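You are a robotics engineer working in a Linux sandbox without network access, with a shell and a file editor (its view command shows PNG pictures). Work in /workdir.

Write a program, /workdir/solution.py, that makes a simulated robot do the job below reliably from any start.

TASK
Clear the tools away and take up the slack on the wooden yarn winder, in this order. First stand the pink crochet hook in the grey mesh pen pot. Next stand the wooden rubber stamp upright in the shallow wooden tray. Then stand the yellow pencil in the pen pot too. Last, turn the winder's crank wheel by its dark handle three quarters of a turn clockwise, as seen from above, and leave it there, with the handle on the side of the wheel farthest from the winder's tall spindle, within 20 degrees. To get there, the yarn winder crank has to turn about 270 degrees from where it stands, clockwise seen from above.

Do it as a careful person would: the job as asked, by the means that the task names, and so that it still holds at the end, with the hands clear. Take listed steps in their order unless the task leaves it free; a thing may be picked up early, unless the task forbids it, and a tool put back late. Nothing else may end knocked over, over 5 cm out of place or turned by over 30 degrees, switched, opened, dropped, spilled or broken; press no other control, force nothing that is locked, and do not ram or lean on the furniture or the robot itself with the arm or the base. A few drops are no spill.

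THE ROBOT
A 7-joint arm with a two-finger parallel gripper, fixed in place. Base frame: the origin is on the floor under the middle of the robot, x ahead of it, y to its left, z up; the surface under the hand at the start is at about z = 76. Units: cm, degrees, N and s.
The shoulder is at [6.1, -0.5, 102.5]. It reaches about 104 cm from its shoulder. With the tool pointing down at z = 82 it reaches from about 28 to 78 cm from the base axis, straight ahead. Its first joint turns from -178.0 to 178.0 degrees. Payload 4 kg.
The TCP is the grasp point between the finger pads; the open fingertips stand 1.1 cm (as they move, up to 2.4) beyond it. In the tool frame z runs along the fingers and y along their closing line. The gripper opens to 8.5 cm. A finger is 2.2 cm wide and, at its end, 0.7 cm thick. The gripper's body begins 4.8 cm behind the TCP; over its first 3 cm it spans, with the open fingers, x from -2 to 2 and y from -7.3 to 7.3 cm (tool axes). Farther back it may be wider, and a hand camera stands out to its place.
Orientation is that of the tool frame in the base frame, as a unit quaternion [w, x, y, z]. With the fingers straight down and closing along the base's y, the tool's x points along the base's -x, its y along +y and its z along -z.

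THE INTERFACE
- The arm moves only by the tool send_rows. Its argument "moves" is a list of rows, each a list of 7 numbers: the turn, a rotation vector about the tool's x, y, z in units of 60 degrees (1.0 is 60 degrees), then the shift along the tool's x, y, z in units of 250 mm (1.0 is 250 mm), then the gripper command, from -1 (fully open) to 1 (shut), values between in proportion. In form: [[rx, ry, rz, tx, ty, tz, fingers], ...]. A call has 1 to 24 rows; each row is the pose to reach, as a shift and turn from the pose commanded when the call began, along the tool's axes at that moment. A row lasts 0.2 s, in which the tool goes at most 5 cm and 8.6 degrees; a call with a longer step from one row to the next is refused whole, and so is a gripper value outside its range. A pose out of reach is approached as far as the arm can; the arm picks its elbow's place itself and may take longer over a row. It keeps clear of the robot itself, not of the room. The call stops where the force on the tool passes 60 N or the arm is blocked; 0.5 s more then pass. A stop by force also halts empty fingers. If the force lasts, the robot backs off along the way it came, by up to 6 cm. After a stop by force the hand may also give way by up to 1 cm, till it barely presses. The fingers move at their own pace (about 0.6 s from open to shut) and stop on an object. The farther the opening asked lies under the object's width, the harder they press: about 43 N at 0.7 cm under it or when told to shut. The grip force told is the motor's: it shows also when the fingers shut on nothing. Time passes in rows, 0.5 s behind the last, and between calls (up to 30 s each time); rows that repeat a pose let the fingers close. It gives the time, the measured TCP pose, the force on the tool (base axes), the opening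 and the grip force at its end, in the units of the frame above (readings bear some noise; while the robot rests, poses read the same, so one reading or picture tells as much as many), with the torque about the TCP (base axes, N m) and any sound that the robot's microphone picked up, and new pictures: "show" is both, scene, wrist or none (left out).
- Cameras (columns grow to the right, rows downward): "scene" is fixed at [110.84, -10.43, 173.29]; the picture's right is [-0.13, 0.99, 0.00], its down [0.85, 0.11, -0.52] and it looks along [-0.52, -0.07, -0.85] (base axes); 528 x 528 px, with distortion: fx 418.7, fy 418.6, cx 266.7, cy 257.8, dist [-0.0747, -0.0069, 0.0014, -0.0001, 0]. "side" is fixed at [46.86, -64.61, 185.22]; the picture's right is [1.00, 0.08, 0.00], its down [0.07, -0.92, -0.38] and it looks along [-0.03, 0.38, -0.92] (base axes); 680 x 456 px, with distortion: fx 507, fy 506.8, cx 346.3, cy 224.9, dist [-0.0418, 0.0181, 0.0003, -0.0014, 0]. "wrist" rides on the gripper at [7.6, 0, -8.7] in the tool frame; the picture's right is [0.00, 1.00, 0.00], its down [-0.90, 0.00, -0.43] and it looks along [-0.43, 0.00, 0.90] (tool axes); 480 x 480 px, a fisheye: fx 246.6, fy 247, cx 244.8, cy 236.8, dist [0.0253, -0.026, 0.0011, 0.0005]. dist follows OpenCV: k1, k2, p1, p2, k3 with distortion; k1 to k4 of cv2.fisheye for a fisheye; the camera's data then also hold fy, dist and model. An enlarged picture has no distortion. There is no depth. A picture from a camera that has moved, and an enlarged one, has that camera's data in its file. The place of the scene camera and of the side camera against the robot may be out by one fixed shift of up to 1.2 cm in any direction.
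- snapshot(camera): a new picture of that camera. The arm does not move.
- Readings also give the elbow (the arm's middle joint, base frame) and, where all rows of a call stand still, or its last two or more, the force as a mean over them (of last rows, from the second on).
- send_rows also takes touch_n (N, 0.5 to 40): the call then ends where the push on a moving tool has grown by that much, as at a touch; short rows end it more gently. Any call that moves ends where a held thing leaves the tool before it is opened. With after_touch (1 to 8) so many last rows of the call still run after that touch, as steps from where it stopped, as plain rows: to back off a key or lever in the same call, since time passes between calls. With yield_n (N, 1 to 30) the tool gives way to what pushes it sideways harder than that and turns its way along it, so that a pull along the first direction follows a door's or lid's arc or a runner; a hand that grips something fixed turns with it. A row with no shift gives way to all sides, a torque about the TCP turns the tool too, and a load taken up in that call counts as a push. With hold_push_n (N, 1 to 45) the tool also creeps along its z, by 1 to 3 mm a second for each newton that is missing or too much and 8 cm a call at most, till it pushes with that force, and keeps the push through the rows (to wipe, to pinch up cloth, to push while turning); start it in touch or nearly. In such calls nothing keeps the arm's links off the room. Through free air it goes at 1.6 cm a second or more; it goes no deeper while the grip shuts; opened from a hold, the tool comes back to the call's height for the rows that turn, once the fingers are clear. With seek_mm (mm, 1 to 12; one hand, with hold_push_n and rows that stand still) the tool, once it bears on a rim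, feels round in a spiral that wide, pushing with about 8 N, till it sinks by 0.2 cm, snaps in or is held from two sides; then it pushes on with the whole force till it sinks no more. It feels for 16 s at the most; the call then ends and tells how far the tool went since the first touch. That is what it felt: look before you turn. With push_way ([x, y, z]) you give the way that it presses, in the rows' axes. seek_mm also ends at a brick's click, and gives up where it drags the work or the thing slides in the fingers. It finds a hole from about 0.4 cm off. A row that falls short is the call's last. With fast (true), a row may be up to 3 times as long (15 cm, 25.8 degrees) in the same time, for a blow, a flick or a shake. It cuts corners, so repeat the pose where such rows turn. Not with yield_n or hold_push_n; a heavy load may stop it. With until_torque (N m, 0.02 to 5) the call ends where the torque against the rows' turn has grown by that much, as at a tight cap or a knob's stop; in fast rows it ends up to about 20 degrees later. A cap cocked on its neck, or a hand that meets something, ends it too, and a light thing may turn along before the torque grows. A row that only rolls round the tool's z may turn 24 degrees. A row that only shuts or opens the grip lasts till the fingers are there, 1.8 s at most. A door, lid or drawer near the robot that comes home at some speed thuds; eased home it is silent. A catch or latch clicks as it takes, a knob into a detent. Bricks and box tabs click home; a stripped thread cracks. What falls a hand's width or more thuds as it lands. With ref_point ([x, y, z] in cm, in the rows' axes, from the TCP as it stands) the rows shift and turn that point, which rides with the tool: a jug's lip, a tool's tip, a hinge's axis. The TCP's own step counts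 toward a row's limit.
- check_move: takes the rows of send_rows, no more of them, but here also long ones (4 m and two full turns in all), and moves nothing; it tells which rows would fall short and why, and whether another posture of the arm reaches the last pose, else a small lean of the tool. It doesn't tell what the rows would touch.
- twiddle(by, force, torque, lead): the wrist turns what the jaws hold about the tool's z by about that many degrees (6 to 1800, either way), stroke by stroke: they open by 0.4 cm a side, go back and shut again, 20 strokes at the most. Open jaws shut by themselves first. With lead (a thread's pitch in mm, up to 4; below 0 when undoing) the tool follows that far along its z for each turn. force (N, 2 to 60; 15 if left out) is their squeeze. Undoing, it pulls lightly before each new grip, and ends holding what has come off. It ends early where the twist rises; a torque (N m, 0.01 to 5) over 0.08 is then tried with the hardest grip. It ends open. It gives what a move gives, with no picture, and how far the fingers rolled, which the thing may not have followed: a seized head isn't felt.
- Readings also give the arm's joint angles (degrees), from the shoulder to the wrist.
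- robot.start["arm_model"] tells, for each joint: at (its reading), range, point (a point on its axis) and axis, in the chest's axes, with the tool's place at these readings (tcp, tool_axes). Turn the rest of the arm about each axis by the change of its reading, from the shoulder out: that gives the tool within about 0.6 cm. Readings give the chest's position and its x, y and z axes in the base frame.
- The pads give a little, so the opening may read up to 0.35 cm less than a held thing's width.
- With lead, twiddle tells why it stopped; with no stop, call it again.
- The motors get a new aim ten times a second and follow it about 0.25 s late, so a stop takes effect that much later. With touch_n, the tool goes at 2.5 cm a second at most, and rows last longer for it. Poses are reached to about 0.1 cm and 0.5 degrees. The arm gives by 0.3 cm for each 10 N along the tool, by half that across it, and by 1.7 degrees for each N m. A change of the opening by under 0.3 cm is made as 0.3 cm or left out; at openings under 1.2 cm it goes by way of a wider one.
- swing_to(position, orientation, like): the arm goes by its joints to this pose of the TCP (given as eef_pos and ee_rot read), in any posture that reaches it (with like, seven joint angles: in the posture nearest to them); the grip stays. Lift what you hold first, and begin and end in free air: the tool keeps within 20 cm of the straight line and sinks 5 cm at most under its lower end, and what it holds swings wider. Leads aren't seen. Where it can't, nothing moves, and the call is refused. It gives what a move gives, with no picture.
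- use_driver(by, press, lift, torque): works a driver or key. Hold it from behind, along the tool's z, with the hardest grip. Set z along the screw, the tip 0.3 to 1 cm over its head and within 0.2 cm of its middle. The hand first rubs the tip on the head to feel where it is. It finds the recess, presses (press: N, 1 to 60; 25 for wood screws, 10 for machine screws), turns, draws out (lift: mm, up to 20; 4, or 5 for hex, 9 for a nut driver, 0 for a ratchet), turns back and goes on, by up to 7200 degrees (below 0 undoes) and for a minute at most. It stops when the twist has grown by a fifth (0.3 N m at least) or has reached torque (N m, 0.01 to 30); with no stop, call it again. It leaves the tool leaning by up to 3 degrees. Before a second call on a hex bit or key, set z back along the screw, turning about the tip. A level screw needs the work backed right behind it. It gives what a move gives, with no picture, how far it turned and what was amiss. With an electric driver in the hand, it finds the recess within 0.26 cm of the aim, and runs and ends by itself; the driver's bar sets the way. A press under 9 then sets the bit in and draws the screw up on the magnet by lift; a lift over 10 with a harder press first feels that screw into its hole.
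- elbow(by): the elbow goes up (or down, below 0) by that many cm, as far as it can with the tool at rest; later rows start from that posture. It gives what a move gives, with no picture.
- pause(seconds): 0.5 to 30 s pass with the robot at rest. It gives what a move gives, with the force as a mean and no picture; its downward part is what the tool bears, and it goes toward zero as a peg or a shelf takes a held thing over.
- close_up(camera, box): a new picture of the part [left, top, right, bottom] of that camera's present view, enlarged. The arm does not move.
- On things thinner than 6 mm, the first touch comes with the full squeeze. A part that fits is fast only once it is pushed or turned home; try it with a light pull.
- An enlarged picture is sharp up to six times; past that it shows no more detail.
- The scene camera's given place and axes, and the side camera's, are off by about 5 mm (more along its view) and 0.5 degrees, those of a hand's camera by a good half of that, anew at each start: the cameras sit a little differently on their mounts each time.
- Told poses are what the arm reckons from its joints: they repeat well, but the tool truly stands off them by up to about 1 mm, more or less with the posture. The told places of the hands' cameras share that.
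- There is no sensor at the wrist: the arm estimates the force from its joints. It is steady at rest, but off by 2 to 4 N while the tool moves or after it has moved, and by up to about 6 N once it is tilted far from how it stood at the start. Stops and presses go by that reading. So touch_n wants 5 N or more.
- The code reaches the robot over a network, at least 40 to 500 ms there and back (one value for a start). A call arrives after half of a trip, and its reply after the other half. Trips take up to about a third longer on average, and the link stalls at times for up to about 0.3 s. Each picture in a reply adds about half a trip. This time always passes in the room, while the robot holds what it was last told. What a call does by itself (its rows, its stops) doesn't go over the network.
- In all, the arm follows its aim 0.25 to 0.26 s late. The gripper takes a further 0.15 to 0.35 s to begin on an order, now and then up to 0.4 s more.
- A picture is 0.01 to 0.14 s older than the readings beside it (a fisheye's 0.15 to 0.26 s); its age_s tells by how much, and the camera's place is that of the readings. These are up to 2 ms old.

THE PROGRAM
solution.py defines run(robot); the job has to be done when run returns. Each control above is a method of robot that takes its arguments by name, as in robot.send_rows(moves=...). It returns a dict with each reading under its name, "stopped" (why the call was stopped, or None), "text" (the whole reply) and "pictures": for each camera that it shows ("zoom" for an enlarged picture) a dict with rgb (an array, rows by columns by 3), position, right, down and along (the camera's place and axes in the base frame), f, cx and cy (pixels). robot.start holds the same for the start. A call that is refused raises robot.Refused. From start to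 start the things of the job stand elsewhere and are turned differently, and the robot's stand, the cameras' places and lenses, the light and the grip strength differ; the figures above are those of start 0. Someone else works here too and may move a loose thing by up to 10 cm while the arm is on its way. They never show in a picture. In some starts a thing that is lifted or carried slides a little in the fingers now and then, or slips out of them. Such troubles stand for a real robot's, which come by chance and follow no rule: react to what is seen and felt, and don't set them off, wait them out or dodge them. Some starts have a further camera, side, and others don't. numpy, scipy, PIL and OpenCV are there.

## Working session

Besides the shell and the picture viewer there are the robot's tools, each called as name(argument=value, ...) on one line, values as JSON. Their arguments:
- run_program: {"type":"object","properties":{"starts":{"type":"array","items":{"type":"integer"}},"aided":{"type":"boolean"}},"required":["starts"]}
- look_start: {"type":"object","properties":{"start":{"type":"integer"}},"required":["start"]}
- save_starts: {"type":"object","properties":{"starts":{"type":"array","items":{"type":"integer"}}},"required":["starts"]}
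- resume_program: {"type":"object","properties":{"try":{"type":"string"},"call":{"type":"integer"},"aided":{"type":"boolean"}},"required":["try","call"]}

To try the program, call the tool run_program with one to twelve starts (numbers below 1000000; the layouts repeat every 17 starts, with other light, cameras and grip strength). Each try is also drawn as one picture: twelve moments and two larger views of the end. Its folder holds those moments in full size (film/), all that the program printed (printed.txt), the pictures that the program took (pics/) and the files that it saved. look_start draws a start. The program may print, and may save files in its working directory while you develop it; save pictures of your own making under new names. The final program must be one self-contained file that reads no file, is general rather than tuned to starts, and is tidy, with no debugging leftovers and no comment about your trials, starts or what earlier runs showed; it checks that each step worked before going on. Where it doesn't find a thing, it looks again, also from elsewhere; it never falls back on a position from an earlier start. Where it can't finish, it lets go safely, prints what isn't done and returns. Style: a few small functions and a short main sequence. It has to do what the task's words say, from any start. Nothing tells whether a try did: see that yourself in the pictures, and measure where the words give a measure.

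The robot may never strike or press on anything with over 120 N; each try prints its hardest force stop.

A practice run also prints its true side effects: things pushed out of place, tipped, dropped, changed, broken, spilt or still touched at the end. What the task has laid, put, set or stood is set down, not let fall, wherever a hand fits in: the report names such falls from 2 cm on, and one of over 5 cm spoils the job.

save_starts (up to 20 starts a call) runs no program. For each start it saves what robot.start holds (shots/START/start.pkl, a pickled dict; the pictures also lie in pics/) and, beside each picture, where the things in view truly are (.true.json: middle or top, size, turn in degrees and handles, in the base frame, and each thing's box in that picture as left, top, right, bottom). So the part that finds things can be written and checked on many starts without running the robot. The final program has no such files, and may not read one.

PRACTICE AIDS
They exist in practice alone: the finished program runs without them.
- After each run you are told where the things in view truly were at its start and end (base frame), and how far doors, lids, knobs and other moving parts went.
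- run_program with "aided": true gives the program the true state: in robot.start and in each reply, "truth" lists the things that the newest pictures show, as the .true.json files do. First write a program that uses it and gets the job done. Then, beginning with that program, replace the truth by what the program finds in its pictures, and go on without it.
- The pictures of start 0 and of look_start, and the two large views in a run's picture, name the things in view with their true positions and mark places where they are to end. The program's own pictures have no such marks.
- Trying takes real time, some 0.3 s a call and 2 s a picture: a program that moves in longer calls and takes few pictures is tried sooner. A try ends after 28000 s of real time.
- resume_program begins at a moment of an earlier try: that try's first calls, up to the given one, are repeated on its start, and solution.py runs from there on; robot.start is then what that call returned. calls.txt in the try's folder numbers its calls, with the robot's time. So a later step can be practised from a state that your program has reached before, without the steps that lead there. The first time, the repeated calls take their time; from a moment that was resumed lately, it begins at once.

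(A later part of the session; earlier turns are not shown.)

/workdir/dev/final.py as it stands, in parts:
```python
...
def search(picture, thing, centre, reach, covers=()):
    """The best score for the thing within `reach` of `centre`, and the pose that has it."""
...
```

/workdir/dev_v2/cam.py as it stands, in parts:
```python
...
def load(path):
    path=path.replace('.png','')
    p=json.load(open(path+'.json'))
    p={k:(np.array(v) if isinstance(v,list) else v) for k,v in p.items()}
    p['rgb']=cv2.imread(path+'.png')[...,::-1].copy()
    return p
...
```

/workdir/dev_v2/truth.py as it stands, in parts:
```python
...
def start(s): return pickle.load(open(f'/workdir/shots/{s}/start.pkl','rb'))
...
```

run_program(starts=[102,205,308,411,514,617,720,823], aided=true)

```text
start 102: the program ran to its end; ended at 341 s after 144 calls; force stops 0; side effects: none; picture: runs/013_start102/film.png
truly, at the start (base frame, cm): crochet hook middle [51.1, -4.5, 76.3], turned 159.0 degrees; pot top [75.1, -30.9, 76.4], turned -29.0 degrees; rubber stamp middle [31.9, -55.9, 79.8], turned 20.0 degrees; wooden tray top [85.3, -9.9, 76.3], turned 156.0 degrees; pencil middle [59.2, -22.4, 76.4], turned -152.0 degrees; yarn winder crank middle [29.5, -47.1, 79.4], turned to 0.0 degrees (shut 0.0, open 360.0); index card middle [44.5, -27.5, 76.1], turned -177.0 degrees
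truly, at the end (base frame, cm): crochet hook middle [75.6, -31.5, 82.5], turned 116.0 degrees; pot top [75.0, -30.8, 76.4], turned -30.0 degrees; rubber stamp middle [85.3, -9.7, 80.2], turned 142.0 degrees; wooden tray top [85.3, -9.9, 76.3], turned 156.0 degrees; pencil middle [75.0, -32.7, 83.8], turned -55.0 degrees; yarn winder crank middle [29.0, -47.6, 79.4], turned to 264.5 degrees (shut 0.0, open 360.0); yarn winder spindle middle [41.5, -47.5, 83.0], turned to 793.5 degrees (shut 0.0, open 360.0); loose yarn middle [50.9, -41.9, 79.3]; ink pad middle [30.0, -31.5, 76.8], turned 180.0 degrees; index card middle [44.5, -27.5, 76.1], turned -177.0 degrees; box lid middle [52.5, -61.5, 83.1], turned -176.0 degrees; gift box middle [52.5, -61.5, 80.1], turned -176.0 degrees; desk lamp middle [44.4, -74.5, 98.8], turned 105.0 degrees; desk lamp switch middle [36.2, -71.9, 78.2], slid to -0.0 (shut 0.0, open 0.2); kitchen scale tare button middle [64.5, -63.9, 77.9], slid to -0.0 (shut 0.0, open 0.2)
truly, parts that move: yarn winder crank turns from 0 (shut) to 360 (open) degrees: 0 at the start, -0.1 to 264.5 on the way, 264.5 at the end; yarn winder spindle turns from 0 (shut) to 360 (open) degrees: 0 at the start, -0.3 to 793.5 on the way, 793.5 at the end; desk lamp switch slides from 0 (shut) to 2 (open) mm: -0 at the start, -0 to -0 on the way, -0 at the end; kitchen scale tare button slides from 0 (shut) to 2 (open) mm: -0 at the start, -0 to -0 on the way, -0 at the end; cream second upper arch turns from 0 (shut) to 180 (open) degrees: 168 at the start, 168 to 168 on the way, 168 at the end; cream second lower arch turns from 0 (shut) to 180 (open) degrees: 168 at the start, 168 to 168 on the way, 168 at the end
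Done.

start 205: the program ran to its end; ended at 332 s after 131 calls; force stops 0; side effects: none; picture: runs/013_start205/film.png
truly, at the start (base frame, cm): crochet hook middle [34.5, 32.7, 76.3], turned 59.0 degrees; pot top [57.7, 58.7, 76.4], turned -17.0 degrees; rubber stamp middle [54.1, 37.5, 79.8], turned 172.0 degrees; wooden tray top [37.1, 70.7, 76.3], turned -57.0 degrees; pencil middle [45.6, 14.6, 76.4], turned -55.0 degrees; yarn winder crank middle [77.1, 9.5, 79.4], turned to 0.0 degrees (shut 0.0, open 360.0); index card middle [57.5, 24.5, 76.1], turned -87.0 degrees; pen pot middle [57.7, 58.7, 80.9], turned -17.0 degrees; ink pad middle [61.5, 10.0, 76.8], turned -90.0 degrees
truly, at the end (base frame, cm): crochet hook middle [57.3, 59.7, 82.7], turned 98.0 degrees; pot top [57.7, 58.6, 76.4], turned -17.0 degrees; rubber stamp middle [37.1, 70.4, 80.2], turned -135.0 degrees; wooden tray top [37.1, 70.7, 76.3], turned -57.0 degrees; pencil middle [58.4, 60.2, 83.7], turned 95.0 degrees; yarn winder crank middle [77.6, 9.1, 79.4], turned to 261.2 degrees (shut 0.0, open 360.0); yarn winder spindle middle [77.5, 21.5, 83.0], turned to 783.5 degrees (shut 0.0, open 360.0); loose yarn middle [71.9, 31.0, 79.3]; ink pad middle [61.5, 10.0, 76.8], turned -90.0 degrees; index card middle [57.5, 24.5, 76.1], turned -87.0 degrees; box lid middle [91.5, 32.5, 83.1], turned -86.0 degrees; gift box middle [91.5, 32.5, 80.1], turned -86.0 degrees; desk lamp middle [104.5, 24.4, 98.8], turned -165.0 degrees; desk lamp switch middle [101.9, 16.2, 78.2], slid to -0.0 (shut 0.0, open 0.2); kitchen scale tare button middle [93.9, 44.5, 77.9], slid to -0.0 (shut 0.0, open 0.2)
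truly, parts that move: yarn winder crank turns from 0 (shut) to 360 (open) degrees: 0 at the start, -0.6 to 261.2 on the way, 261.2 at the end; yarn winder spindle turns from 0 (shut) to 360 (open) degrees: 0 at the start, -1.7 to 783.5 on the way, 783.5 at the end; desk lamp switch slides from 0 (shut) to 2 (open) mm: -0 at the start, -0 to -0 on the way, -0 at the end; kitchen scale tare button slides from 0 (shut) to 2 (open) mm: -0 at the start, -0 to -0 on the way, -0 at the end; cream second upper arch turns from 0 (shut) to 180 (open) degrees: 168 at the start, 168 to 168 on the way, 168 at the end; cream second lower arch turns from 0 (shut) to 180 (open) degrees: 168 at the start, 168 to 168 on the way, 168 at the end
Done.

start 308: the program ran to its end; ended at 327 s after 147 calls; force stops 0; side effects: none; picture: runs/013_start308/film.png
truly, at the start (base frame, cm): crochet hook middle [34.0, -27.7, 76.3], turned 144.0 degrees; pot top [84.9, -37.3, 76.4], turned 5.0 degrees; rubber stamp middle [51.1, -47.6, 79.8], turned -21.0 degrees; wooden tray top [89.5, -19.4, 76.3], turned -169.0 degrees; pencil middle [55.8, -21.2, 76.4], turned -81.0 degrees; yarn winder crank middle [34.5, -57.1, 79.4], turned to 0.0 degrees (shut 0.0, open 360.0); ink pad middle [35.0, -41.5, 76.8], turned 180.0 degrees; index card middle [49.5, -37.5, 76.1], turned -177.0 degrees; yarn winder spindle middle [46.5, -57.5, 83.0], turned to 0.0 degrees (shut 0.0, open 360.0); loose yarn middle [62.9, -50.7, 77.3]
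truly, at the end (base frame, cm): crochet hook middle [85.5, -38.1, 82.5], turned 122.0 degrees; pot top [84.9, -37.4, 76.4], turned 5.0 degrees; rubber stamp middle [89.7, -19.1, 80.2], turned 101.0 degrees; wooden tray top [89.5, -19.4, 76.3], turned -169.0 degrees; pencil middle [85.1, -39.0, 83.5], turned 121.0 degrees; yarn winder crank middle [34.0, -57.6, 79.4], turned to 264.7 degrees (shut 0.0, open 360.0); yarn winder spindle middle [46.5, -57.5, 83.0], turned to 794.2 degrees (shut 0.0, open 360.0); loose yarn middle [55.9, -51.9, 79.4]; ink pad middle [35.0, -41.5, 76.8], turned 180.0 degrees; index card middle [49.5, -37.5, 76.1], turned -177.0 degrees; box lid middle [57.5, -71.5, 83.1], turned -176.0 degrees; gift box middle [57.5, -71.5, 80.1], turned -176.0 degrees; desk lamp middle [49.4, -84.5, 98.8], turned 105.0 degrees; desk lamp switch middle [41.2, -81.9, 78.2], slid to -0.0 (shut 0.0, open 0.2); kitchen scale tare button middle [69.5, -73.9, 77.9], slid to -0.0 (shut 0.0, open 0.2)
truly, parts that move: yarn winder crank turns from 0 (shut) to 360 (open) degrees: 0 at the start, -2.1 to 264.7 on the way, 264.7 at the end; yarn winder spindle turns from 0 (shut) to 360 (open) degrees: 0 at the start, -6.2 to 794.2 on the way, 794.2 at the end; desk lamp switch slides from 0 (shut) to 2 (open) mm: -0 at the start, -0 to -0 on the way, -0 at the end; kitchen scale tare button slides from 0 (shut) to 2 (open) mm: -0 at the start, -0 to -0 on the way, -0 at the end; cream second upper arch turns from 0 (shut) to 180 (open) degrees: 168 at the start, 168 to 168 on the way, 168 at the end; cream second lower arch turns from 0 (shut) to 180 (open) degrees: 168 at the start, 168 to 168 on the way, 168 at the end
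the arm fell short
Done.

start 411: the program ran to its end; ended at 299 s after 130 calls; force stops 0; side effects: none; picture: runs/013_start411/film.png
truly, at the start (base frame, cm): crochet hook middle [4.1, -37.2, 76.3], turned -115.0 degrees; pot top [33.8, -42.3, 76.4], turned 51.0 degrees; rubber stamp middle [36.1, -73.7, 79.8], turned -121.0 degrees; wooden tray top [61.5, -47.3, 76.3], turned 170.0 degrees; pencil middle [20.7, -35.7, 76.4], turned -54.0 degrees; yarn winder crank middle [4.5, -72.1, 79.4], turned to 0.0 degrees (shut 0.0, open 360.0); pen pot middle [33.8, -42.3, 80.9], turned 51.0 degrees; wooden tray middle [61.5, -47.3, 77.5], turned 170.0 degrees; index card middle [19.5, -52.5, 76.1], turned -177.0 degrees
truly, at the end (base frame, cm): crochet hook middle [33.0, -43.0, 82.8], turned -125.0 degrees; pot top [33.8, -42.3, 76.4], turned 50.0 degrees; rubber stamp middle [61.4, -47.4, 80.2], turned -25.0 degrees; wooden tray top [61.5, -47.3, 76.3], turned 170.0 degrees; pencil middle [32.1, -43.0, 83.6], turned 58.0 degrees; yarn winder crank middle [4.0, -72.5, 79.4], turned to 267.4 degrees (shut 0.0, open 360.0); yarn winder spindle middle [16.5, -72.5, 83.0], turned to 802.3 degrees (shut 0.0, open 360.0); loose yarn middle [25.8, -66.9, 79.4]; ink pad middle [5.0, -56.5, 76.8], turned 180.0 degrees; index card middle [19.5, -52.5, 76.1], turned -177.0 degrees; box lid middle [27.5, -86.5, 83.1], turned -176.0 degrees; gift box middle [27.5, -86.5, 80.1], turned -176.0 degrees; desk lamp middle [19.4, -99.5, 98.8], turned 105.0 degrees; desk lamp switch middle [11.2, -96.9, 78.2], slid to -0.0 (shut 0.0, open 0.2); pen pot middle [33.8, -42.3, 80.9], turned 50.0 degrees; kitchen scale tare button middle [39.5,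 -88.9, 77.9], slid to -0.0 (shut 0.0, open 0.2)
truly, parts that move: yarn winder crank turns from 0 (shut) to 360 (open) degrees: 0 at the start, 0 to 267.4 on the way, 267.4 at the end; yarn winder spindle turns from 0 (shut) to 360 (open) degrees: 0 at the start, 0 to 802.3 on the way, 802.3 at the end; desk lamp switch slides from 0 (shut) to 2 (open) mm: -0 at the start, -0 to -0 on the way, -0 at the end; kitchen scale tare button slides from 0 (shut) to 2 (open) mm: -0 at the start, -0 to -0 on the way, -0 at the end; cream second upper arch turns from 0 (shut) to 180 (open) degrees: 168 at the start, 168 to 168 on the way, 168 at the end; cream second lower arch turns from 0 (shut) to 180 (open) degrees: 168 at the start, 168 to 168 on the way, 168 at the end
Done.

start 514: the program ran to its end; ended at 324 s after 145 calls; force stops 0; side effects: none; picture: runs/013_start514/film.png
truly, at the start (base frame, cm): crochet hook middle [27.6, 35.9, 76.3], turned 117.0 degrees; pot top [35.2, 52.9, 76.4], turned 177.0 degrees; rubber stamp middle [80.5, 23.9, 79.8], turned -44.0 degrees; wooden tray top [40.0, 78.6, 76.3], turned -145.0 degrees; pencil middle [37.4, 22.0, 76.4], turned 4.0 degrees; yarn winder crank middle [72.1, 14.5, 79.4], turned to 0.0 degrees (shut 0.0, open 360.0); ink pad middle [56.5, 15.0, 76.8], turned -90.0 degrees
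truly, at the end (base frame, cm): crochet hook middle [34.8, 54.0, 82.8], turned 125.0 degrees; pot top [35.1, 52.9, 76.4], turned 176.0 degrees; rubber stamp middle [40.3, 77.8, 80.2], turned -78.0 degrees; wooden tray top [40.0, 78.6, 76.3], turned -145.0 degrees; pencil middle [36.7, 52.8, 83.6], turned 7.0 degrees; yarn winder crank middle [72.5, 14.1, 79.4], turned to 264.1 degrees (shut 0.0, open 360.0); yarn winder spindle middle [72.5, 26.5, 83.0], turned to 792.4 degrees (shut 0.0, open 360.0); loose yarn middle [66.9, 35.9, 79.3]; ink pad middle [56.5, 15.0, 76.8], turned -90.0 degrees; index card middle [52.5, 29.5, 76.1], turned -87.0 degrees; box lid middle [86.5, 37.5, 83.1], turned -86.0 degrees; gift box middle [86.5, 37.5, 80.1], turned -86.0 degrees; desk lamp middle [99.5, 29.4, 98.8], turned -165.0 degrees; desk lamp switch middle [96.9, 21.2, 78.2], slid to -0.0 (shut 0.0, open 0.2); kitchen scale tare button middle [88.9, 49.5, 77.9], slid to -0.0 (shut 0.0, open 0.2)
truly, parts that move: yarn winder crank turns from 0 (shut) to 360 (open) degrees: 0 at the start, 0 to 264.1 on the way, 264.1 at the end; yarn winder spindle turns from 0 (shut) to 360 (open) degrees: 0 at the start, 0 to 792.4 on the way, 792.4 at the end; desk lamp switch slides from 0 (shut) to 2 (open) mm: -0 at the start, -0 to -0 on the way, -0 at the end; kitchen scale tare button slides from 0 (shut) to 2 (open) mm: -0 at the start, -0 to -0 on the way, -0 at the end; cream second upper arch turns from 0 (shut) to 180 (open) degrees: 168 at the start, 168 to 168 on the way, 168 at the end; cream second lower arch turns from 0 (shut) to 180 (open) degrees: 168 at the start, 168 to 168 on the way, 168 at the end
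Done.

start 617: the program ran to its end; ended at 341 s after 144 calls; force stops 0; side effects: none; picture: runs/013_start617/film.png
truly, at the start (base frame, cm): crochet hook middle [43.6, 30.7, 76.3], turned 10.0 degrees; pot top [61.3, 34.7, 76.4], turned -11.0 degrees; rubber stamp middle [69.9, 24.5, 80.0], turned -145.0 degrees; wooden tray top [46.8, 64.9, 76.3], turned 50.0 degrees; pencil middle [40.0, 17.2, 76.4], turned -42.0 degrees; yarn winder crank middle [82.1, 4.5, 79.4], turned to 0.0 degrees (shut 0.0, open 360.0); ink pad middle [66.5, 5.0, 76.8], turned -90.0 degrees; index card middle [62.5, 19.5, 76.1], turned -87.0 degrees
truly, at the end (base frame, cm): crochet hook middle [61.4, 35.5, 82.6], turned -89.0 degrees; pot top [61.3, 34.6, 76.4], turned -11.0 degrees; rubber stamp middle [44.4, 62.2, 80.2], turned -117.0 degrees; wooden tray top [46.8, 64.9, 76.3], turned 50.0 degrees; pencil middle [60.4, 36.2, 83.6], turned 93.0 degrees; yarn winder crank middle [82.5, 4.0, 79.4], turned to 266.6 degrees (shut 0.0, open 360.0); yarn winder spindle middle [82.5, 16.5, 83.0], turned to 799.9 degrees (shut 0.0, open 360.0); ink pad middle [66.5, 5.0, 76.8], turned -90.0 degrees; loose yarn middle [76.9, 25.9, 79.4]; index card middle [62.5, 19.5, 76.1], turned -87.0 degrees; pen pot middle [61.3, 34.6, 80.9], turned -11.0 degrees; box lid middle [96.5, 27.5, 83.1], turned -86.0 degrees; gift box middle [96.5, 27.5, 80.1], turned -86.0 degrees; desk lamp middle [109.5, 19.4, 98.8], turned -165.0 degrees; desk lamp switch middle [106.9, 11.2, 78.2], slid to -0.0 (shut 0.0, open 0.2)
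truly, parts that move: yarn winder crank turns from 0 (shut) to 360 (open) degrees: 0 at the start, 0 to 266.7 on the way, 266.6 at the end; yarn winder spindle turns from 0 (shut) to 360 (open) degrees: 0 at the start, 0 to 800.2 on the way, 799.9 at the end; desk lamp switch slides from 0 (shut) to 2 (open) mm: -0 at the start, -0 to -0 on the way, -0 at the end; kitchen scale tare button slides from 0 (shut) to 2 (open) mm: -0 at the start, -0 to -0 on the way, -0 at the end; cream second upper arch turns from 0 (shut) to 180 (open) degrees: 168 at the start, 168 to 168 on the way, 168 at the end; cream second lower arch turns from 0 (shut) to 180 (open) degrees: 168 at the start, 168 to 168 on the way, 168 at the end
Done.

start 720: the program ran to its end; ended at 337 s after 133 calls; force stops 0; side effects: none; picture: runs/013_start720/film.png
truly, at the start (base frame, cm): crochet hook middle [17.5, -43.8, 76.3], turned -150.0 degrees; pot top [38.8, -29.2, 76.4], turned 145.0 degrees; rubber stamp middle [21.3, -81.8, 79.8], turned -2.0 degrees; wooden tray top [72.1, -44.7, 76.3], turned 32.0 degrees; pencil middle [28.3, -39.3, 76.4], turned -82.0 degrees; yarn winder crank middle [14.5, -72.1, 79.4], turned to 0.0 degrees (shut 0.0, open 360.0); pen pot middle [38.8, -29.2, 80.9], turned 145.0 degrees; index card middle [29.5, -52.5, 76.1], turned -177.0 degrees; ink pad middle [15.0, -56.5, 76.8], turned 180.0 degrees
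truly, at the end (base frame, cm): crochet hook middle [38.2, -30.2, 82.7], turned -126.0 degrees; pot top [38.8, -29.2, 76.4], turned 145.0 degrees; rubber stamp middle [72.2, -44.5, 80.2], turned 47.0 degrees; wooden tray top [72.1, -44.7, 76.3], turned 32.0 degrees; pencil middle [39.5, -27.6, 83.6], turned 41.0 degrees; yarn winder crank middle [14.0, -72.6, 79.4], turned to 261.8 degrees (shut 0.0, open 360.0); yarn winder spindle middle [26.5, -72.5, 83.0], turned to 785.4 degrees (shut 0.0, open 360.0); loose yarn middle [35.9, -66.9, 79.3]; ink pad middle [15.0, -56.5, 76.8], turned 180.0 degrees; index card middle [29.5, -52.5, 76.1], turned -177.0 degrees; box lid middle [37.5, -86.5, 83.1], turned -176.0 degrees; gift box middle [37.5, -86.5, 80.1], turned -176.0 degrees; desk lamp middle [29.4, -99.5, 98.8], turned 105.0 degrees; desk lamp switch middle [21.2, -96.9, 78.2], slid to -0.0 (shut 0.0, open 0.2); kitchen scale tare button middle [49.5, -88.9, 77.9], slid to -0.0 (shut 0.0, open 0.2)
truly, parts that move: yarn winder crank turns from 0 (shut) to 360 (open) degrees: 0 at the start, -4.4 to 261.8 on the way, 261.8 at the end; yarn winder spindle turns from 0 (shut) to 360 (open) degrees: 0 at the start, -13.2 to 785.4 on the way, 785.4 at the end; desk lamp switch slides from 0 (shut) to 2 (open) mm: -0 at the start, -0 to -0 on the way, -0 at the end; kitchen scale tare button slides from 0 (shut) to 2 (open) mm: -0 at the start, -0 to -0 on the way, -0 at the end; cream second upper arch turns from 0 (shut) to 180 (open) degrees: 168 at the start, 168 to 168 on the way, 168 at the end; cream second lower arch turns from 0 (shut) to 180 (open) degrees: 168 at the start, 168 to 168 on the way, 168 at the end
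Done.

start 823: the program ran to its end; ended at 370 s after 143 calls; force stops 0; side effects: none; picture: runs/013_start823/film.png
truly, at the start (base frame, cm): crochet hook middle [45.6, 4.4, 76.3], turned 159.0 degrees; pot top [67.6, 26.5, 76.4], turned -56.0 degrees; rubber stamp middle [75.9, 0.5, 80.0], turned 80.0 degrees; wooden tray top [81.5, 42.7, 76.3], turned 100.0 degrees; pencil middle [52.2, 20.7, 76.4], turned -144.0 degrees; yarn winder crank middle [68.3, -19.5, 79.4], turned to 0.0 degrees (shut 0.0, open 360.0); pen pot middle [67.6, 26.5, 80.9], turned -56.0 degrees; index card middle [65.1, 5.0, 76.1], turned -132.0 degrees; ink pad middle [57.6, -8.1, 76.8], turned -135.0 degrees
truly, at the end (base frame, cm): crochet hook middle [67.6, 27.1, 82.6], turned -95.0 degrees; pot top [67.5, 26.3, 76.4], turned -56.0 degrees; rubber stamp middle [81.6, 43.0, 80.2], turned 145.0 degrees; wooden tray top [81.5, 42.7, 76.3], turned 100.0 degrees; pencil middle [66.8, 28.0, 83.7], turned 83.0 degrees; yarn winder crank middle [68.3, -20.1, 79.4], turned to 265.7 degrees (shut 0.0, open 360.0); yarn winder spindle middle [77.1, -11.3, 83.0], turned to 797.0 degrees (shut 0.0, open 360.0); loose yarn middle [79.8, -0.7, 79.4]; ink pad middle [57.6, -8.1, 76.8], turned -135.0 degrees; index card middle [65.1, 5.0, 76.1], turned -132.0 degrees; box lid middle [94.8, -13.4, 83.1], turned -131.0 degrees; gift box middle [94.8, -13.4, 80.1], turned -131.0 degrees; desk lamp middle [98.3, -28.3, 98.8], turned 150.0 degrees; desk lamp switch middle [90.6, -32.2, 78.2], slid to -0.0 (shut 0.0, open 0.2); kitchen scale tare button middle [104.9, -6.6, 77.9], slid to -0.0 (shut 0.0, open 0.2); pen pot middle [67.5, 26.3, 80.9], turned -56.0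 degrees
truly, parts that move: yarn winder crank turns from 0 (shut) to 360 (open) degrees: 0 at the start, -0.8 to 265.7 on the way, 265.7 at the end; yarn winder spindle turns from 0 (shut) to 360 (open) degrees: 0 at the start, -2.4 to 797 on the way, 797 at the end; desk lamp switch slides from 0 (shut) to 2 (open) mm: -0 at the start, -0 to -0 on the way, -0 at the end; kitchen scale tare button slides from 0 (shut) to 2 (open) mm: -0 at the start, -0 to -0 on the way, -0 at the end; cream second upper arch turns from 0 (shut) to 180 (open) degrees: 168 at the start, 168 to 168 on the way, 168 at the end; cream second lower arch turns from 0 (shut) to 180 (open) degrees: 168 at the start, 168 to 168 on the way, 168 at the end
Done.
```

```bash
cd /workdir && python3 dev/summ.py 013
```

```text
== runs/013_start102
19:grip 0.6 23.4N 22:hand[ 0.2 -0.   0.1] 70 [87.2, 101.8] 30:MOVED crochet hook [75.4, -31.6, 83.5] -> [ 75.6 -31.6 82.5] 116.0 56 DOWN
 51:grip 2.84 24.6N 52:hand[ 0.1 -0.   0.1] 5 [79.3, 87.3] DOWN
 78:grip 0.76 24.9N 81:hand[-0.4 -0.1 -0.2] 70 [88.2, 104.7] 89:MOVED pencil [74.6, -32.8, 84.6] -> [ 75. -32.7 83.8] -55.0 58 DOWN
 105:grip 1.84 19.5N crank -0.1 crank 75.0 crank 75.3 116:grip 1.84 19.8N crank 75.4 crank 175.1 127:grip 1.92 19.6N crank 178.6 crank 255.7 crank 256.0 138:grip 1.84 19.6N crank 255.7 crank 264.3 crank 264.5 note Done.
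== runs/013_start205
18:grip 0.59 20.3N 21:hand[-0.2 -0.   0.1] 72 [87.2, 101.9] 28:hand[ 0.1 -0.  -0.2] 68 [76.4, 90.8] 29:MOVED crochet hook [57.8, 59.4, 83.6] -> [57.5 59.7 82.8] 95.0 55 DOWN
 50:grip 2.84 21.7N 51:hand[-0.   0.1  0. ] 1 [79.5, 87.1] DOWN
 75:grip 0.71 21.2N 78:hand[0.4 0.  0.2] 23 [79.2, 85.6] 79:hand[ 0.3 -0.1  0.6] 75 [86.9, 103.7] 86:hand[ 0.6 -0.1  0.2] 72 [76.3, 92.9] 87:MOVED pencil [59.0, 59.7, 84.6] -> [58.4 60.2 83.7] 95.0 57 DOWN
 103:grip 1.89 6.2N crank -0.6 104:grip 1.8 20.6N crank 76.2 crank 76.4 crank 76.6 114:grip 1.92 21.9N crank 77.8 crank 170.9 crank 171.1 125:grip 1.84 5.0N crank 172.8 126:grip 1.92 20.2N crank 261.2 note Done.
== runs/013_start308
19:grip 0.59 31.3N 22:hand[-0.  -0.4  0. ] 19 [79.6, 84.3] 32:MOVED crochet hook [84.8, -37.4, 83.8] -> [ 85.5 -38. 82.5] 123.0 54 DOWN
 54:grip 2.84 32.4N 54:MOVED rubber stamp [51.1, -47.6, 79.8] -> [ 50.8 -47.6 79.9] -21.0 3 55:hand[ 0.2 -0.2 -0.1] 6 [79.6, 87.8] 57:MOVED rubber stamp [89.8, -19.5, 80.5] -> [ 89.7 -19.1 80.2] 101.0 0 DOWN
 80:grip 0.77 32.4N 83:hand[-0.6 -0.2 -0.3] 47 [80.8, 87.2] 92:MOVED pencil [84.1, -38.4, 84.9] -> [ 85.1 -39. 83.5] 121.0 76 DOWN
 108:grip 1.89 19.5N crank -2.1 109:F12 crank 75.4 crank 75.5 crank 76.8 note the arm fell short 119:grip 1.84 18.7N crank 78.1 crank 183.3 crank 183.4 130:grip 1.92 20.3N crank 188.1 crank 258.2 141:grip 1.92 19.2N crank 256.8 crank 264.3 crank 264.7 note Done.
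== runs/013_start411
17:grip 0.61 19.9N 20:hand[-0.4  0.1 -0.2] 70 [88.0, 102.5] 28:MOVED crochet hook [33.1, -43.4, 83.6] -> [ 33. -43. 82.8] -125.0 89 DOWN
 50:grip 2.79 21.0N 51:hand[-0.1 -0.  -0.1] 2 [79.5, 87.2] DOWN
 75:grip 0.67 21.0N 78:hand[-0.3  0.1 -0.1] 71 [87.9, 104.4] 86:MOVED pencil [32.0, -43.4, 84.5] -> [ 32.1 -43. 83.6] 58.0 56 DOWN
 102:grip 1.89 6.0N crank 1.5 103:grip 1.81 20.6N crank 78.9 crank 79.0 113:grip 1.91 6.3N crank 79.1 114:grip 1.85 21.0N crank 176.3 124:grip 1.91 6.1N crank 175.3 crank 266.9 crank 267.4 note Done.
== runs/013_start514
18:grip 0.61 43.5N 21:hand[-0.3  0.2  0.2] 76 [87.5, 102.4] 28:hand[-0.   0.3 -0.2] 71 [76.3, 90.9] 29:MOVED crochet hook [34.9, 53.6, 83.6] -> [34.9 54. 82.8] 126.0 55 DOWN
 51:grip 2.81 45.0N 52:hand[-0.   0.1 -0. ] 16 [79.5, 88.2] 54:hand[-0.2  0.5 -0.1] 9 [76.3, 84.9] 55:MOVED rubber stamp [39.9, 78.3, 80.6] -> [40.3 77.8 80.2] -78.0 0 DOWN
 62:see rubber stamp 0.44 err[0.12 0.37] 78:grip 0.75 44.7N 81:hand[0.5 0.2 0.3] 70 [87.0, 103.4] 89:MOVED pencil [36.0, 51.5, 84.5] -> [36.7 52.8 83.6] 7.0 55 DOWN
 106:grip 1.91 19.4N crank 0.6 crank 75.4 crank 76.3 117:grip 1.83 17.8N crank 76.6 crank 172.2 crank 172.3 128:grip 1.91 17.7N crank 173.4 crank 258.0 crank 258.1 139:grip 1.83 17.6N crank 258.2 crank 264.1 note Done.
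== runs/013_start617
2:3 swing_to REFUSED it found no way there; nothing moved 4:TEXT ['out of reach, approached as far as the arm can: row 7 (row 7: joint 1 at its end (1 is at the shoulder); short by 2.2 cm and 2.0 degrees)'] 18:grip 0.6 33.2N 21:hand[0.  0.2 0.1] 70 [87.5, 102.1] 29:MOVED crochet hook [61.3, 35.7, 83.5] -> [61.4 35.5 82.6] -89.0 56 DOWN
 51:grip 2.76 34.4N 52:hand[-0.1  0.  -0.2] 4 [79.6, 87.6] DOWN
 76:grip 0.77 35.5N 79:hand[-0.5 -0.  -0.2] 39 [79.8, 87.7] 88:MOVED pencil [60.4, 36.2, 84.6] -> [60.4 36.2 83.6] 93.0 58 DOWN
 105:grip 1.87 17.8N crank 2.5 crank 75.2 crank 75.5 116:grip 1.87 17.5N crank 75.6 117:grip 1.85 21.0N crank 176.5 crank 176.6 127:grip 1.85 18.5N crank 175.1 crank 251.6 138:grip 1.92 18.1N crank 251.5 crank 266.7 crank 266.6 note Done.
== runs/013_start720
18:grip 0.61 33.4N 21:hand[-0.4 -0.  -0.2] 70 [88.0, 102.6] 29:MOVED crochet hook [38.4, -29.8, 83.6] -> [ 38.2 -30.1 82.7] -126.0 67 DOWN
 51:grip 2.77 34.8N 52:hand[ 0.3 -0.   0.2] 2 [79.7, 87.4] DOWN
 76:grip 0.76 34.4N 79:hand[-0.  -0.2 -0. ] 31 [79.3, 84.2] 88:MOVED pencil [38.5, -27.9, 84.6] -> [ 39.5 -27.6 83.6] 41.0 73 DOWN
 105:grip 1.87 18.1N crank -4.4 106:F14 crank 70.5 crank 70.4 crank 70.1 116:grip 1.91 17.3N crank 71.6 crank 169.1 crank 169.2 127:grip 1.91 17.5N crank 174.2 crank 261.7 crank 261.8 note Done.
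== runs/013_start823
18:grip 0.6 33.2N 21:hand[ 0.1 -0.1  0.1] 30 [79.3, 84.3] 30:MOVED crochet hook [67.8, 26.9, 83.4] -> [67.5 27.2 82.5] -94.0 56 DOWN
 51:grip 2.76 34.4N 52:hand[ 0.2 -0.  -0.1] 3 [79.5, 87.4] DOWN
 76:grip 0.76 35.4N 79:hand[-0.6  0.  -0.1] 22 [79.9, 86.8] 88:MOVED pencil [66.6, 28.0, 84.6] -> [66.8 28. 83.7] 83.0 57 DOWN
 104:grip 1.89 17.9N crank -0.8 crank 74.1 crank 74.2 115:grip 1.84 18.0N crank 75.9 crank 170.6 crank 171.2 126:grip 1.84 17.6N 127:grip 1.91 21.9N crank 258.7 137:grip 1.91 18.6N crank 258.1 crank 264.2 crank 265.7 note Done.
```

```bash
cd /workdir && head -40 runs/013_start617/log.txt; echo; grep -n "fell short" -B8 -A3 runs/013_start308/log.txt
```

```text
     search yarn winder 0.72 [84.35  4.68 76.  ] yaw 91 up 1.0 err [1.85 0.18] (6.4s)
     find_handle 0.76 90.3 (0.2s)
     find_handle 0.00 112.7 (0.1s)
     search tray 0.86 [47.9  65.37 76.  ] yaw 50 up 1.0 err [1.1  0.47] (3.0s)
     search pen pot 0.78 [62.48 35.17 76.  ] yaw -1 up 1.0 err [1.18 0.47] (0.9s)
     search gift box 0.79 [98.4  27.74 76.  ] yaw -10 up 1.0 err [0 0] (0.8s)
     search crochet hook 0.80 [44.49 31.06 76.3 ] yaw 11 up 1.0 err [0.89 0.36] (0.9s)
     search pencil 0.86 [41.55 17.19 76.4 ] yaw 138 up 1.0 err [ 1.55 -0.01] (1.0s)
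     search rubber stamp 0.70 [71.54 24.48 79.8 ] yaw 15 up 1.0 err [ 1.64 -0.02] (1.1s)
1 send_ 17.8 [60.87, 1.85, 103.01] F [-0.7, -0.9, -1.4] w 8.52 0.1 q [144, -40, 112, 78, 42, 77, 60]  
2 send_ 20.9 [73.78, 11.37, 100.89] F [-1.0, -0.5, -0.3] w 8.52 0.2 q [168, -46, 135, 59, 36, 67, -18]  
3 swing_to REFUSED it found no way there; nothing moved
4 send_ 23.7 [61.11, 28.47, 101.99] F [0.3, -0.1, -0.7] w 8.52 0.1 q [175, -56, 95, 65, 65, 90, -36]  
      TEXT ['out of reach, approached as far as the arm can: row 7 (row 7: joint 1 at its end (1 is at the shoulder); short by 2.2 cm and 2.0 degrees)']
5 swing 31.9 [57.1, 32.15, 102.36] F [1.4, -1.0, 0.5] w 8.52 0.1 q [32, 34, 0, 64, 0, 72, -3]  
7 snapshot wrist
     search pen pot 0.91 [61.36 34.83 76.  ] yaw 1 up 1.0 err [0.06 0.13] (1.0s)
     find_standing crochet hook 1 0.00 [58.11 34.21 84.1 ] err [14.51  3.51] (1.1s)
8 send_ 37.6 [39.41, 27.55, 102.33] F [0.2, 0.8, 0.4] w 8.52 0.0 q [37, 12, -3, 99, 2, 60, -7]  
10 snapshot wrist
     search crochet hook 0.81 [43.55 30.76 76.3 ] yaw 11 up 1.0 err [-0.05  0.06] (3.0s)
     plan [38.71 29.86 78.64] head -27 lean 25 roll 0 w 0.75 cost 0.00 q [ 54.  18.  -0. 121.  39.  28. -76.] -> [61.36 35.22 88.98] head -120 lean -45 roll 0 cost 0.00 q [ 13.  41.  -0.  70. -49.  66. -84.] (1.1s)
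11 send_ 45.1 [39.41, 27.53, 102.31] F [-0.5, 1.1, 0.0] w 3.05 0.0 q [37, 12, -3, 98, 2, 60, -7]  
12 send_ 47.1 [38.73, 29.87, 90.62] F [-0.1, 0.5, -1.4] w 3.05 0.1 q [71, 19, 22, 121, 23, 24, -60]  
14 snapshot wrist
     track crochet hook 0.81 moved 0.1 err [0.02 0.05] (0.2s)
15 send_ 50.5 [38.78, 29.85, 82.62] F [-0.8, 0.4, 0.6] w 3.05 0.1 q [74, 31, 27, 126, 25, 8, -66]  
16 send_ 53.3 [38.79, 29.91, 78.58] F [-0.4, 1.5, 0.5] w 3.05 0.1 q [75, 38, 29, 128, 23, -1, -67] stopped in row 10: the force on the tool changed by as much as was asked; the commanded pose now lies on the row's line, as far along as the tool got 
17 send_ 54.3 [38.82, 29.87, 78.68] F [0.3, 1.5, -0.5] w 3.05 0.0 q [75, 38, 29, 128, 23, -1, -67]  
18 send_ 55.8 [38.83, 29.88, 78.68] F [0.3, 1.4, -0.6] w 0.6 33.2 q [75, 38, 29, 128, 23, -1, -67]  
20 snapshot wrist
     track crochet hook 0.67 moved 0.2 err [-0.07  0.09] (0.1s)
21 send_ 62.8 [61.14, 35.25, 100.2] F [-0.1, -0.6, -0.8] w 0.6 33.4 q [5, 42, -16, 72, -38, 59, -87]  
      inhand crochet hook [0.  0.2 0.1] 70 [87.5, 102.1]
      inhand crochet hook [0.04 0.16 0.03] 70 [87.5, 102.1]
23 snapshot wrist
      inhand crochet hook [0.04 0.16 0.03] 70 [87.5, 102.1]
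     track pen pot 0.80 moved 0.2 err [0.2  0.06] (0.2s)
     find_droop -1.0 (0.0s)
     find_droop -1.5 (0.0s)

168-108 send_ 252.8 [34.34, -53.92, 84.52] F [0.2, 3.7, 0.7] w 1.89 19.5 q [-67, 52, -10, 64, 8, 65, 18]  
169-      crank -2.1
170-109 send_ 256.4 [38.8, -57.35, 84.52] F [10.6, 6.4, -0.3] w 1.8 18.3 q [-64, 59, -9, 48, 8, 73, 18]  
171-      crank 75.4
172-110 send_ 258.2 [38.81, -57.35, 84.52] F [-0.5, -0.2, -0.2] w 4.52 0.0 q [-64, 59, -9, 48, 7, 73, 18]  
173-      crank 75.5
174-111 send_ 259.8 [36.84, -58.4, 92.77] F [0.3, 0.7, 0.0] w 4.52 0.0 q [-64, 56, -8, 39, 8, 86, 20]  
175-      crank 76.8
176:     note the arm fell short 
177-112 send_ 261.4 [39.08, -52.8, 102.27] F [0.3, 0.2, 0.1] w 4.52 0.0 q [-62, 38, -7, 58, 4, 74, 2]  
178-114 snapshot wrist
179-     search yarn winder 0.61 [ 34.26 -57.78  76.  ] yaw 0 up 1.0 err [-0.24 -0.28] (2.5s)
```

View /workdir/runs/013_start617/film.png

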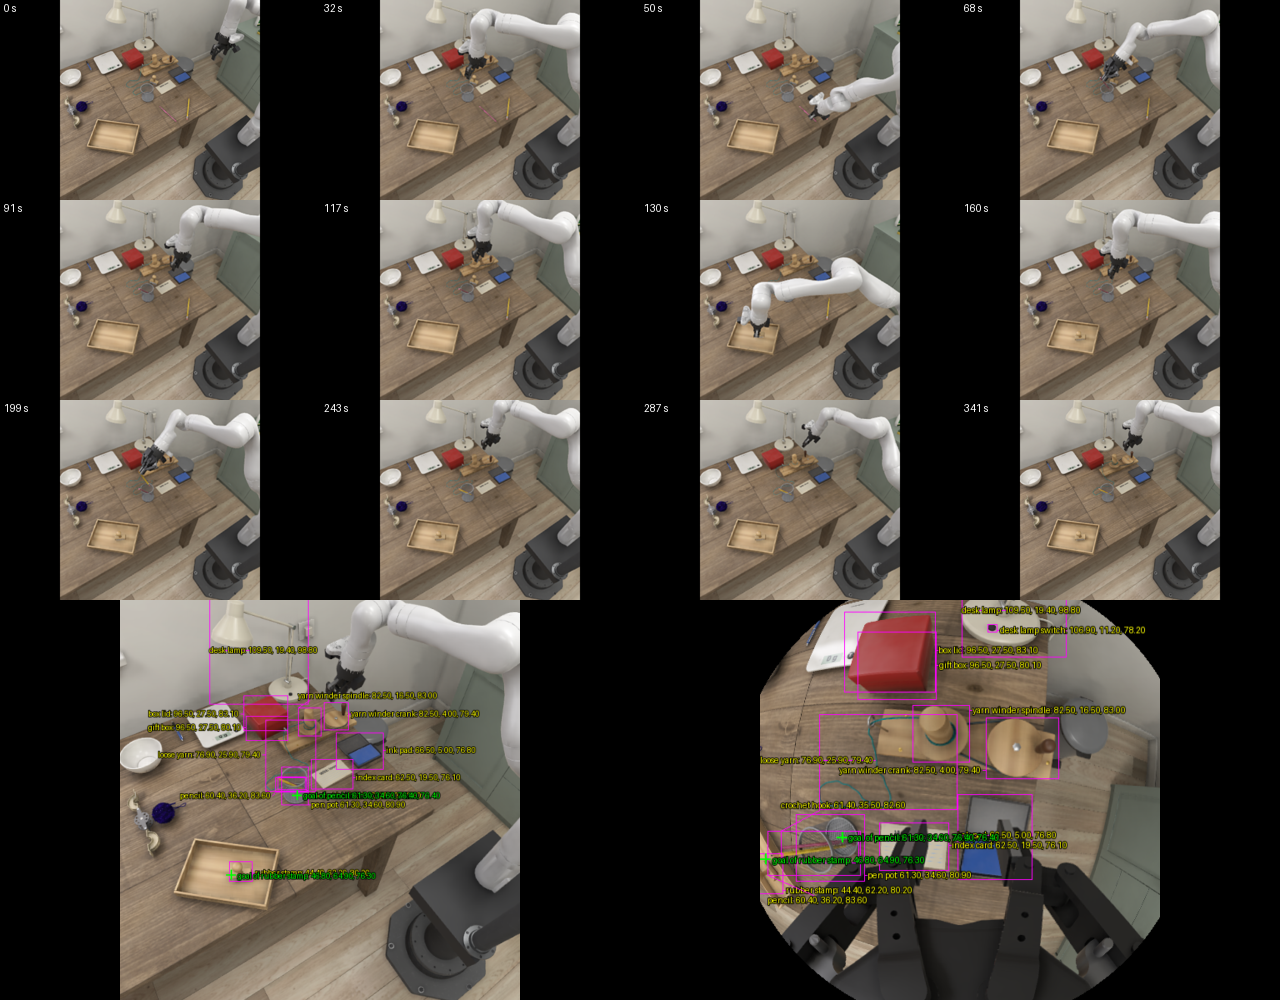

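```bash
cd /workdir && grep -h "fell short" -B5 runs/011*/log.txt runs/012*/log.txt | grep -v crank | cut -c1-220; python3 - <<'E'
import pickle
s=pickle.load(open('shots/0/start.pkl','rb'))
print(s['arm_model']['range'])
E
grep -h "send_" runs/013*/log.txt | python3 -c "
import sys,re,numpy as np
q=np.array([eval(re.search(r'q (\[.*?\])',l)[1]) for l in sys.stdin])
print(np.percentile(q[:,3],[0,1,5,25,50]))"; cat runs/013_start308/calls.txt | sed -n 108,113p | cut -c1-400
```

```text
130 send_ 320.6 [82.52, -11.42, 84.43] F [-1.0, 0.3, -0.2] w 4.52 0.0 q [-24, 62, -18, 51, -7, 48, 51]  
131 send_ 322.4 [82.99, -13.79, 92.5] F [-1.4, 1.5, -0.6] w 4.52 0.1 q [-24, 59, -18, 41, -7, 59, 49]  
     note the arm fell short 
--
107 send_ 244.6 [77.78, 3.79, 84.56] F [-0.7, 0.9, -0.2] w 4.51 0.1 q [-3, 62, -11, 42, 3, 68, 37]  
108 send_ 246.1 [78.02, 1.18, 92.54] F [-1.1, -1.0, -0.4] w 4.48 0.1 q [-4, 60, -11, 31, 3, 81, 39]  
     note the arm fell short 
[[-175.0, 175.0], [-126.0, 126.0], [-175.0, 175.0], [2.0, 145.0], [-175.0, 175.0], [-117.0, 117.0], [-175.0, 175.0]]
[29.   32.74 41.   53.   63.  ]
108 252.8 s send_rows
109 256.4 s send_rows
110 258.2 s send_rows
111 259.8 s send_rows
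112 261.4 s send_rows
113 262.4 s pause
```

```bash
cd /workdir && cat > solution.py <<'E'
import numpy as np
def run(robot):
    s = robot.start
    print(s['eef_pos'], s['ee_rot'], s['joint angles'])
    from scipy.spatial.transform import Rotation as R
    Rm = R.from_quat(s['ee_rot'], scalar_first=True).as_matrix()
    g = 1 - 2*4.5/8.5
    for k in range(4):
        d = Rm.T @ np.array([0, 0, 2.0]) / 25
        r = robot.send_rows(moves=[[0,0,0,*d,g]])
        print(r['eef_pos'], r['ee_rot'], r['joint angles'], r['ft_force'])
    r = robot.pause(seconds=1)
    print(r['text'])
E
```

```text
(no output)
```

resume_program(try="013_start308", call=110, aided=true)

```text
start 308: the program ran to its end; ended at 263 s after 5 calls; force stops 0; side effects: none; picture: runs/014_start308/film.png
truly, at the start (base frame, cm): crochet hook middle [34.0, -27.7, 76.3], turned 144.0 degrees; pot top [84.9, -37.3, 76.4], turned 5.0 degrees; rubber stamp middle [51.1, -47.6, 79.8], turned -21.0 degrees; wooden tray top [89.5, -19.4, 76.3], turned -169.0 degrees; pencil middle [55.8, -21.2, 76.4], turned -81.0 degrees; yarn winder crank middle [34.5, -57.1, 79.4], turned to 0.0 degrees (shut 0.0, open 360.0); ink pad middle [35.0, -41.5, 76.8], turned 180.0 degrees; index card middle [49.5, -37.5, 76.1], turned -177.0 degrees; yarn winder spindle middle [46.5, -57.5, 83.0], turned to 0.0 degrees (shut 0.0, open 360.0); loose yarn middle [62.9, -50.7, 77.3]
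truly, at the end (base frame, cm): crochet hook middle [85.5, -38.1, 82.5], turned 122.0 degrees; pot top [84.9, -37.4, 76.4], turned 5.0 degrees; rubber stamp middle [89.7, -19.1, 80.2], turned 101.0 degrees; wooden tray top [89.5, -19.4, 76.3], turned -169.0 degrees; pencil middle [85.1, -39.0, 83.5], turned 121.0 degrees; yarn winder crank middle [34.9, -57.4, 79.4], turned to 75.5 degrees (shut 0.0, open 360.0); yarn winder spindle middle [46.5, -57.5, 83.0], turned to 226.5 degrees (shut 0.0, open 360.0); ink pad middle [35.0, -41.5, 76.8], turned 180.0 degrees; box lid middle [57.5, -71.5, 83.1], turned -176.0 degrees; gift box middle [57.5, -71.5, 80.1], turned -176.0 degrees; desk lamp switch middle [41.2, -81.9, 78.2], slid to -0.0 (shut 0.0, open 0.2); loose yarn middle [61.2, -51.2, 78.1]; index card middle [49.5, -37.5, 76.1], turned -177.0 degrees; desk lamp middle [49.4, -84.5, 98.8], turned 105.0 degrees; kitchen scale tare button middle [69.5, -73.9, 77.9], slid to -0.0 (shut 0.0, open 0.2)
truly, parts that move: yarn winder crank turns from 0 (shut) to 360 (open) degrees: 0 at the start, -2.1 to 75.5 on the way, 75.5 at the end; yarn winder spindle turns from 0 (shut) to 360 (open) degrees: 0 at the start, -6.2 to 226.5 on the way, 226.5 at the end; desk lamp switch slides from 0 (shut) to 2 (open) mm: -0 at the start, -0 to -0 on the way, -0 at the end; kitchen scale tare button slides from 0 (shut) to 2 (open) mm: -0 at the start, -0 to -0 on the way, -0 at the end; cream second upper arch turns from 0 (shut) to 180 (open) degrees: 168 at the start, 168 to 168 on the way, 168 at the end; cream second lower arch turns from 0 (shut) to 180 (open) degrees: 168 at the start, 168 to 168 on the way, 168 at the end
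[38.83, -57.34, 84.53] [-0.004, 0.941, -0.338, 0.006] [-63.9, 58.9, -9.2, 48.1, 7.4, 73.2, 17.6]
[37.74, -58.04, 86.53] [0.004, 0.941, -0.337, 0.003] [-64.4, 57.7, -8.8, 46.8, 7.8, 75.3, 18.4] [0.0, 0.4, -1.6]
[37.79, -58.02, 88.65] [0.004, 0.941, -0.337, 0.003] [-64.2, 56.8, -8.7, 44.8, 7.6, 78.2, 18.5] [1.1, 0.9, -0.7]
[37.77, -57.95, 90.62] [0.005, 0.941, -0.337, 0.003] [-64.1, 55.9, -8.6, 42.9, 7.4, 80.9, 18.7] [0.8, 0.1, -0.5]
[37.87, -58.0, 92.69] [0.005, 0.941, -0.337, 0.003] [-63.9, 55.6, -8.5, 39.9, 7.2, 84.3, 18.9] [0.2, -0.3, -0.6]
t: 263.1
eef_pos: [37.86, -58.0, 92.68]
ee_rot: [0.005, 0.941, -0.337, 0.003]
ft_force: [0.3, -0.1, 0.0]
mean force: [0.28, -0.12, 0.02]
torque: [-0.03, 0.18, -0.05]
grip_width: 4.52
gripper_force: 0.0
joint angles: [-63.9, 55.6, -8.5, 39.8, 7.2, 84.3, 18.9]
elbow: [20.8, -31.4, 126.28]
chest position: [-0.01, 0.02, 102.48]
chest axes: [[1.0, 0.0, 0.0], [0.0, 1.0, 0.0], [0.0, 0.0, 1.0]]
```

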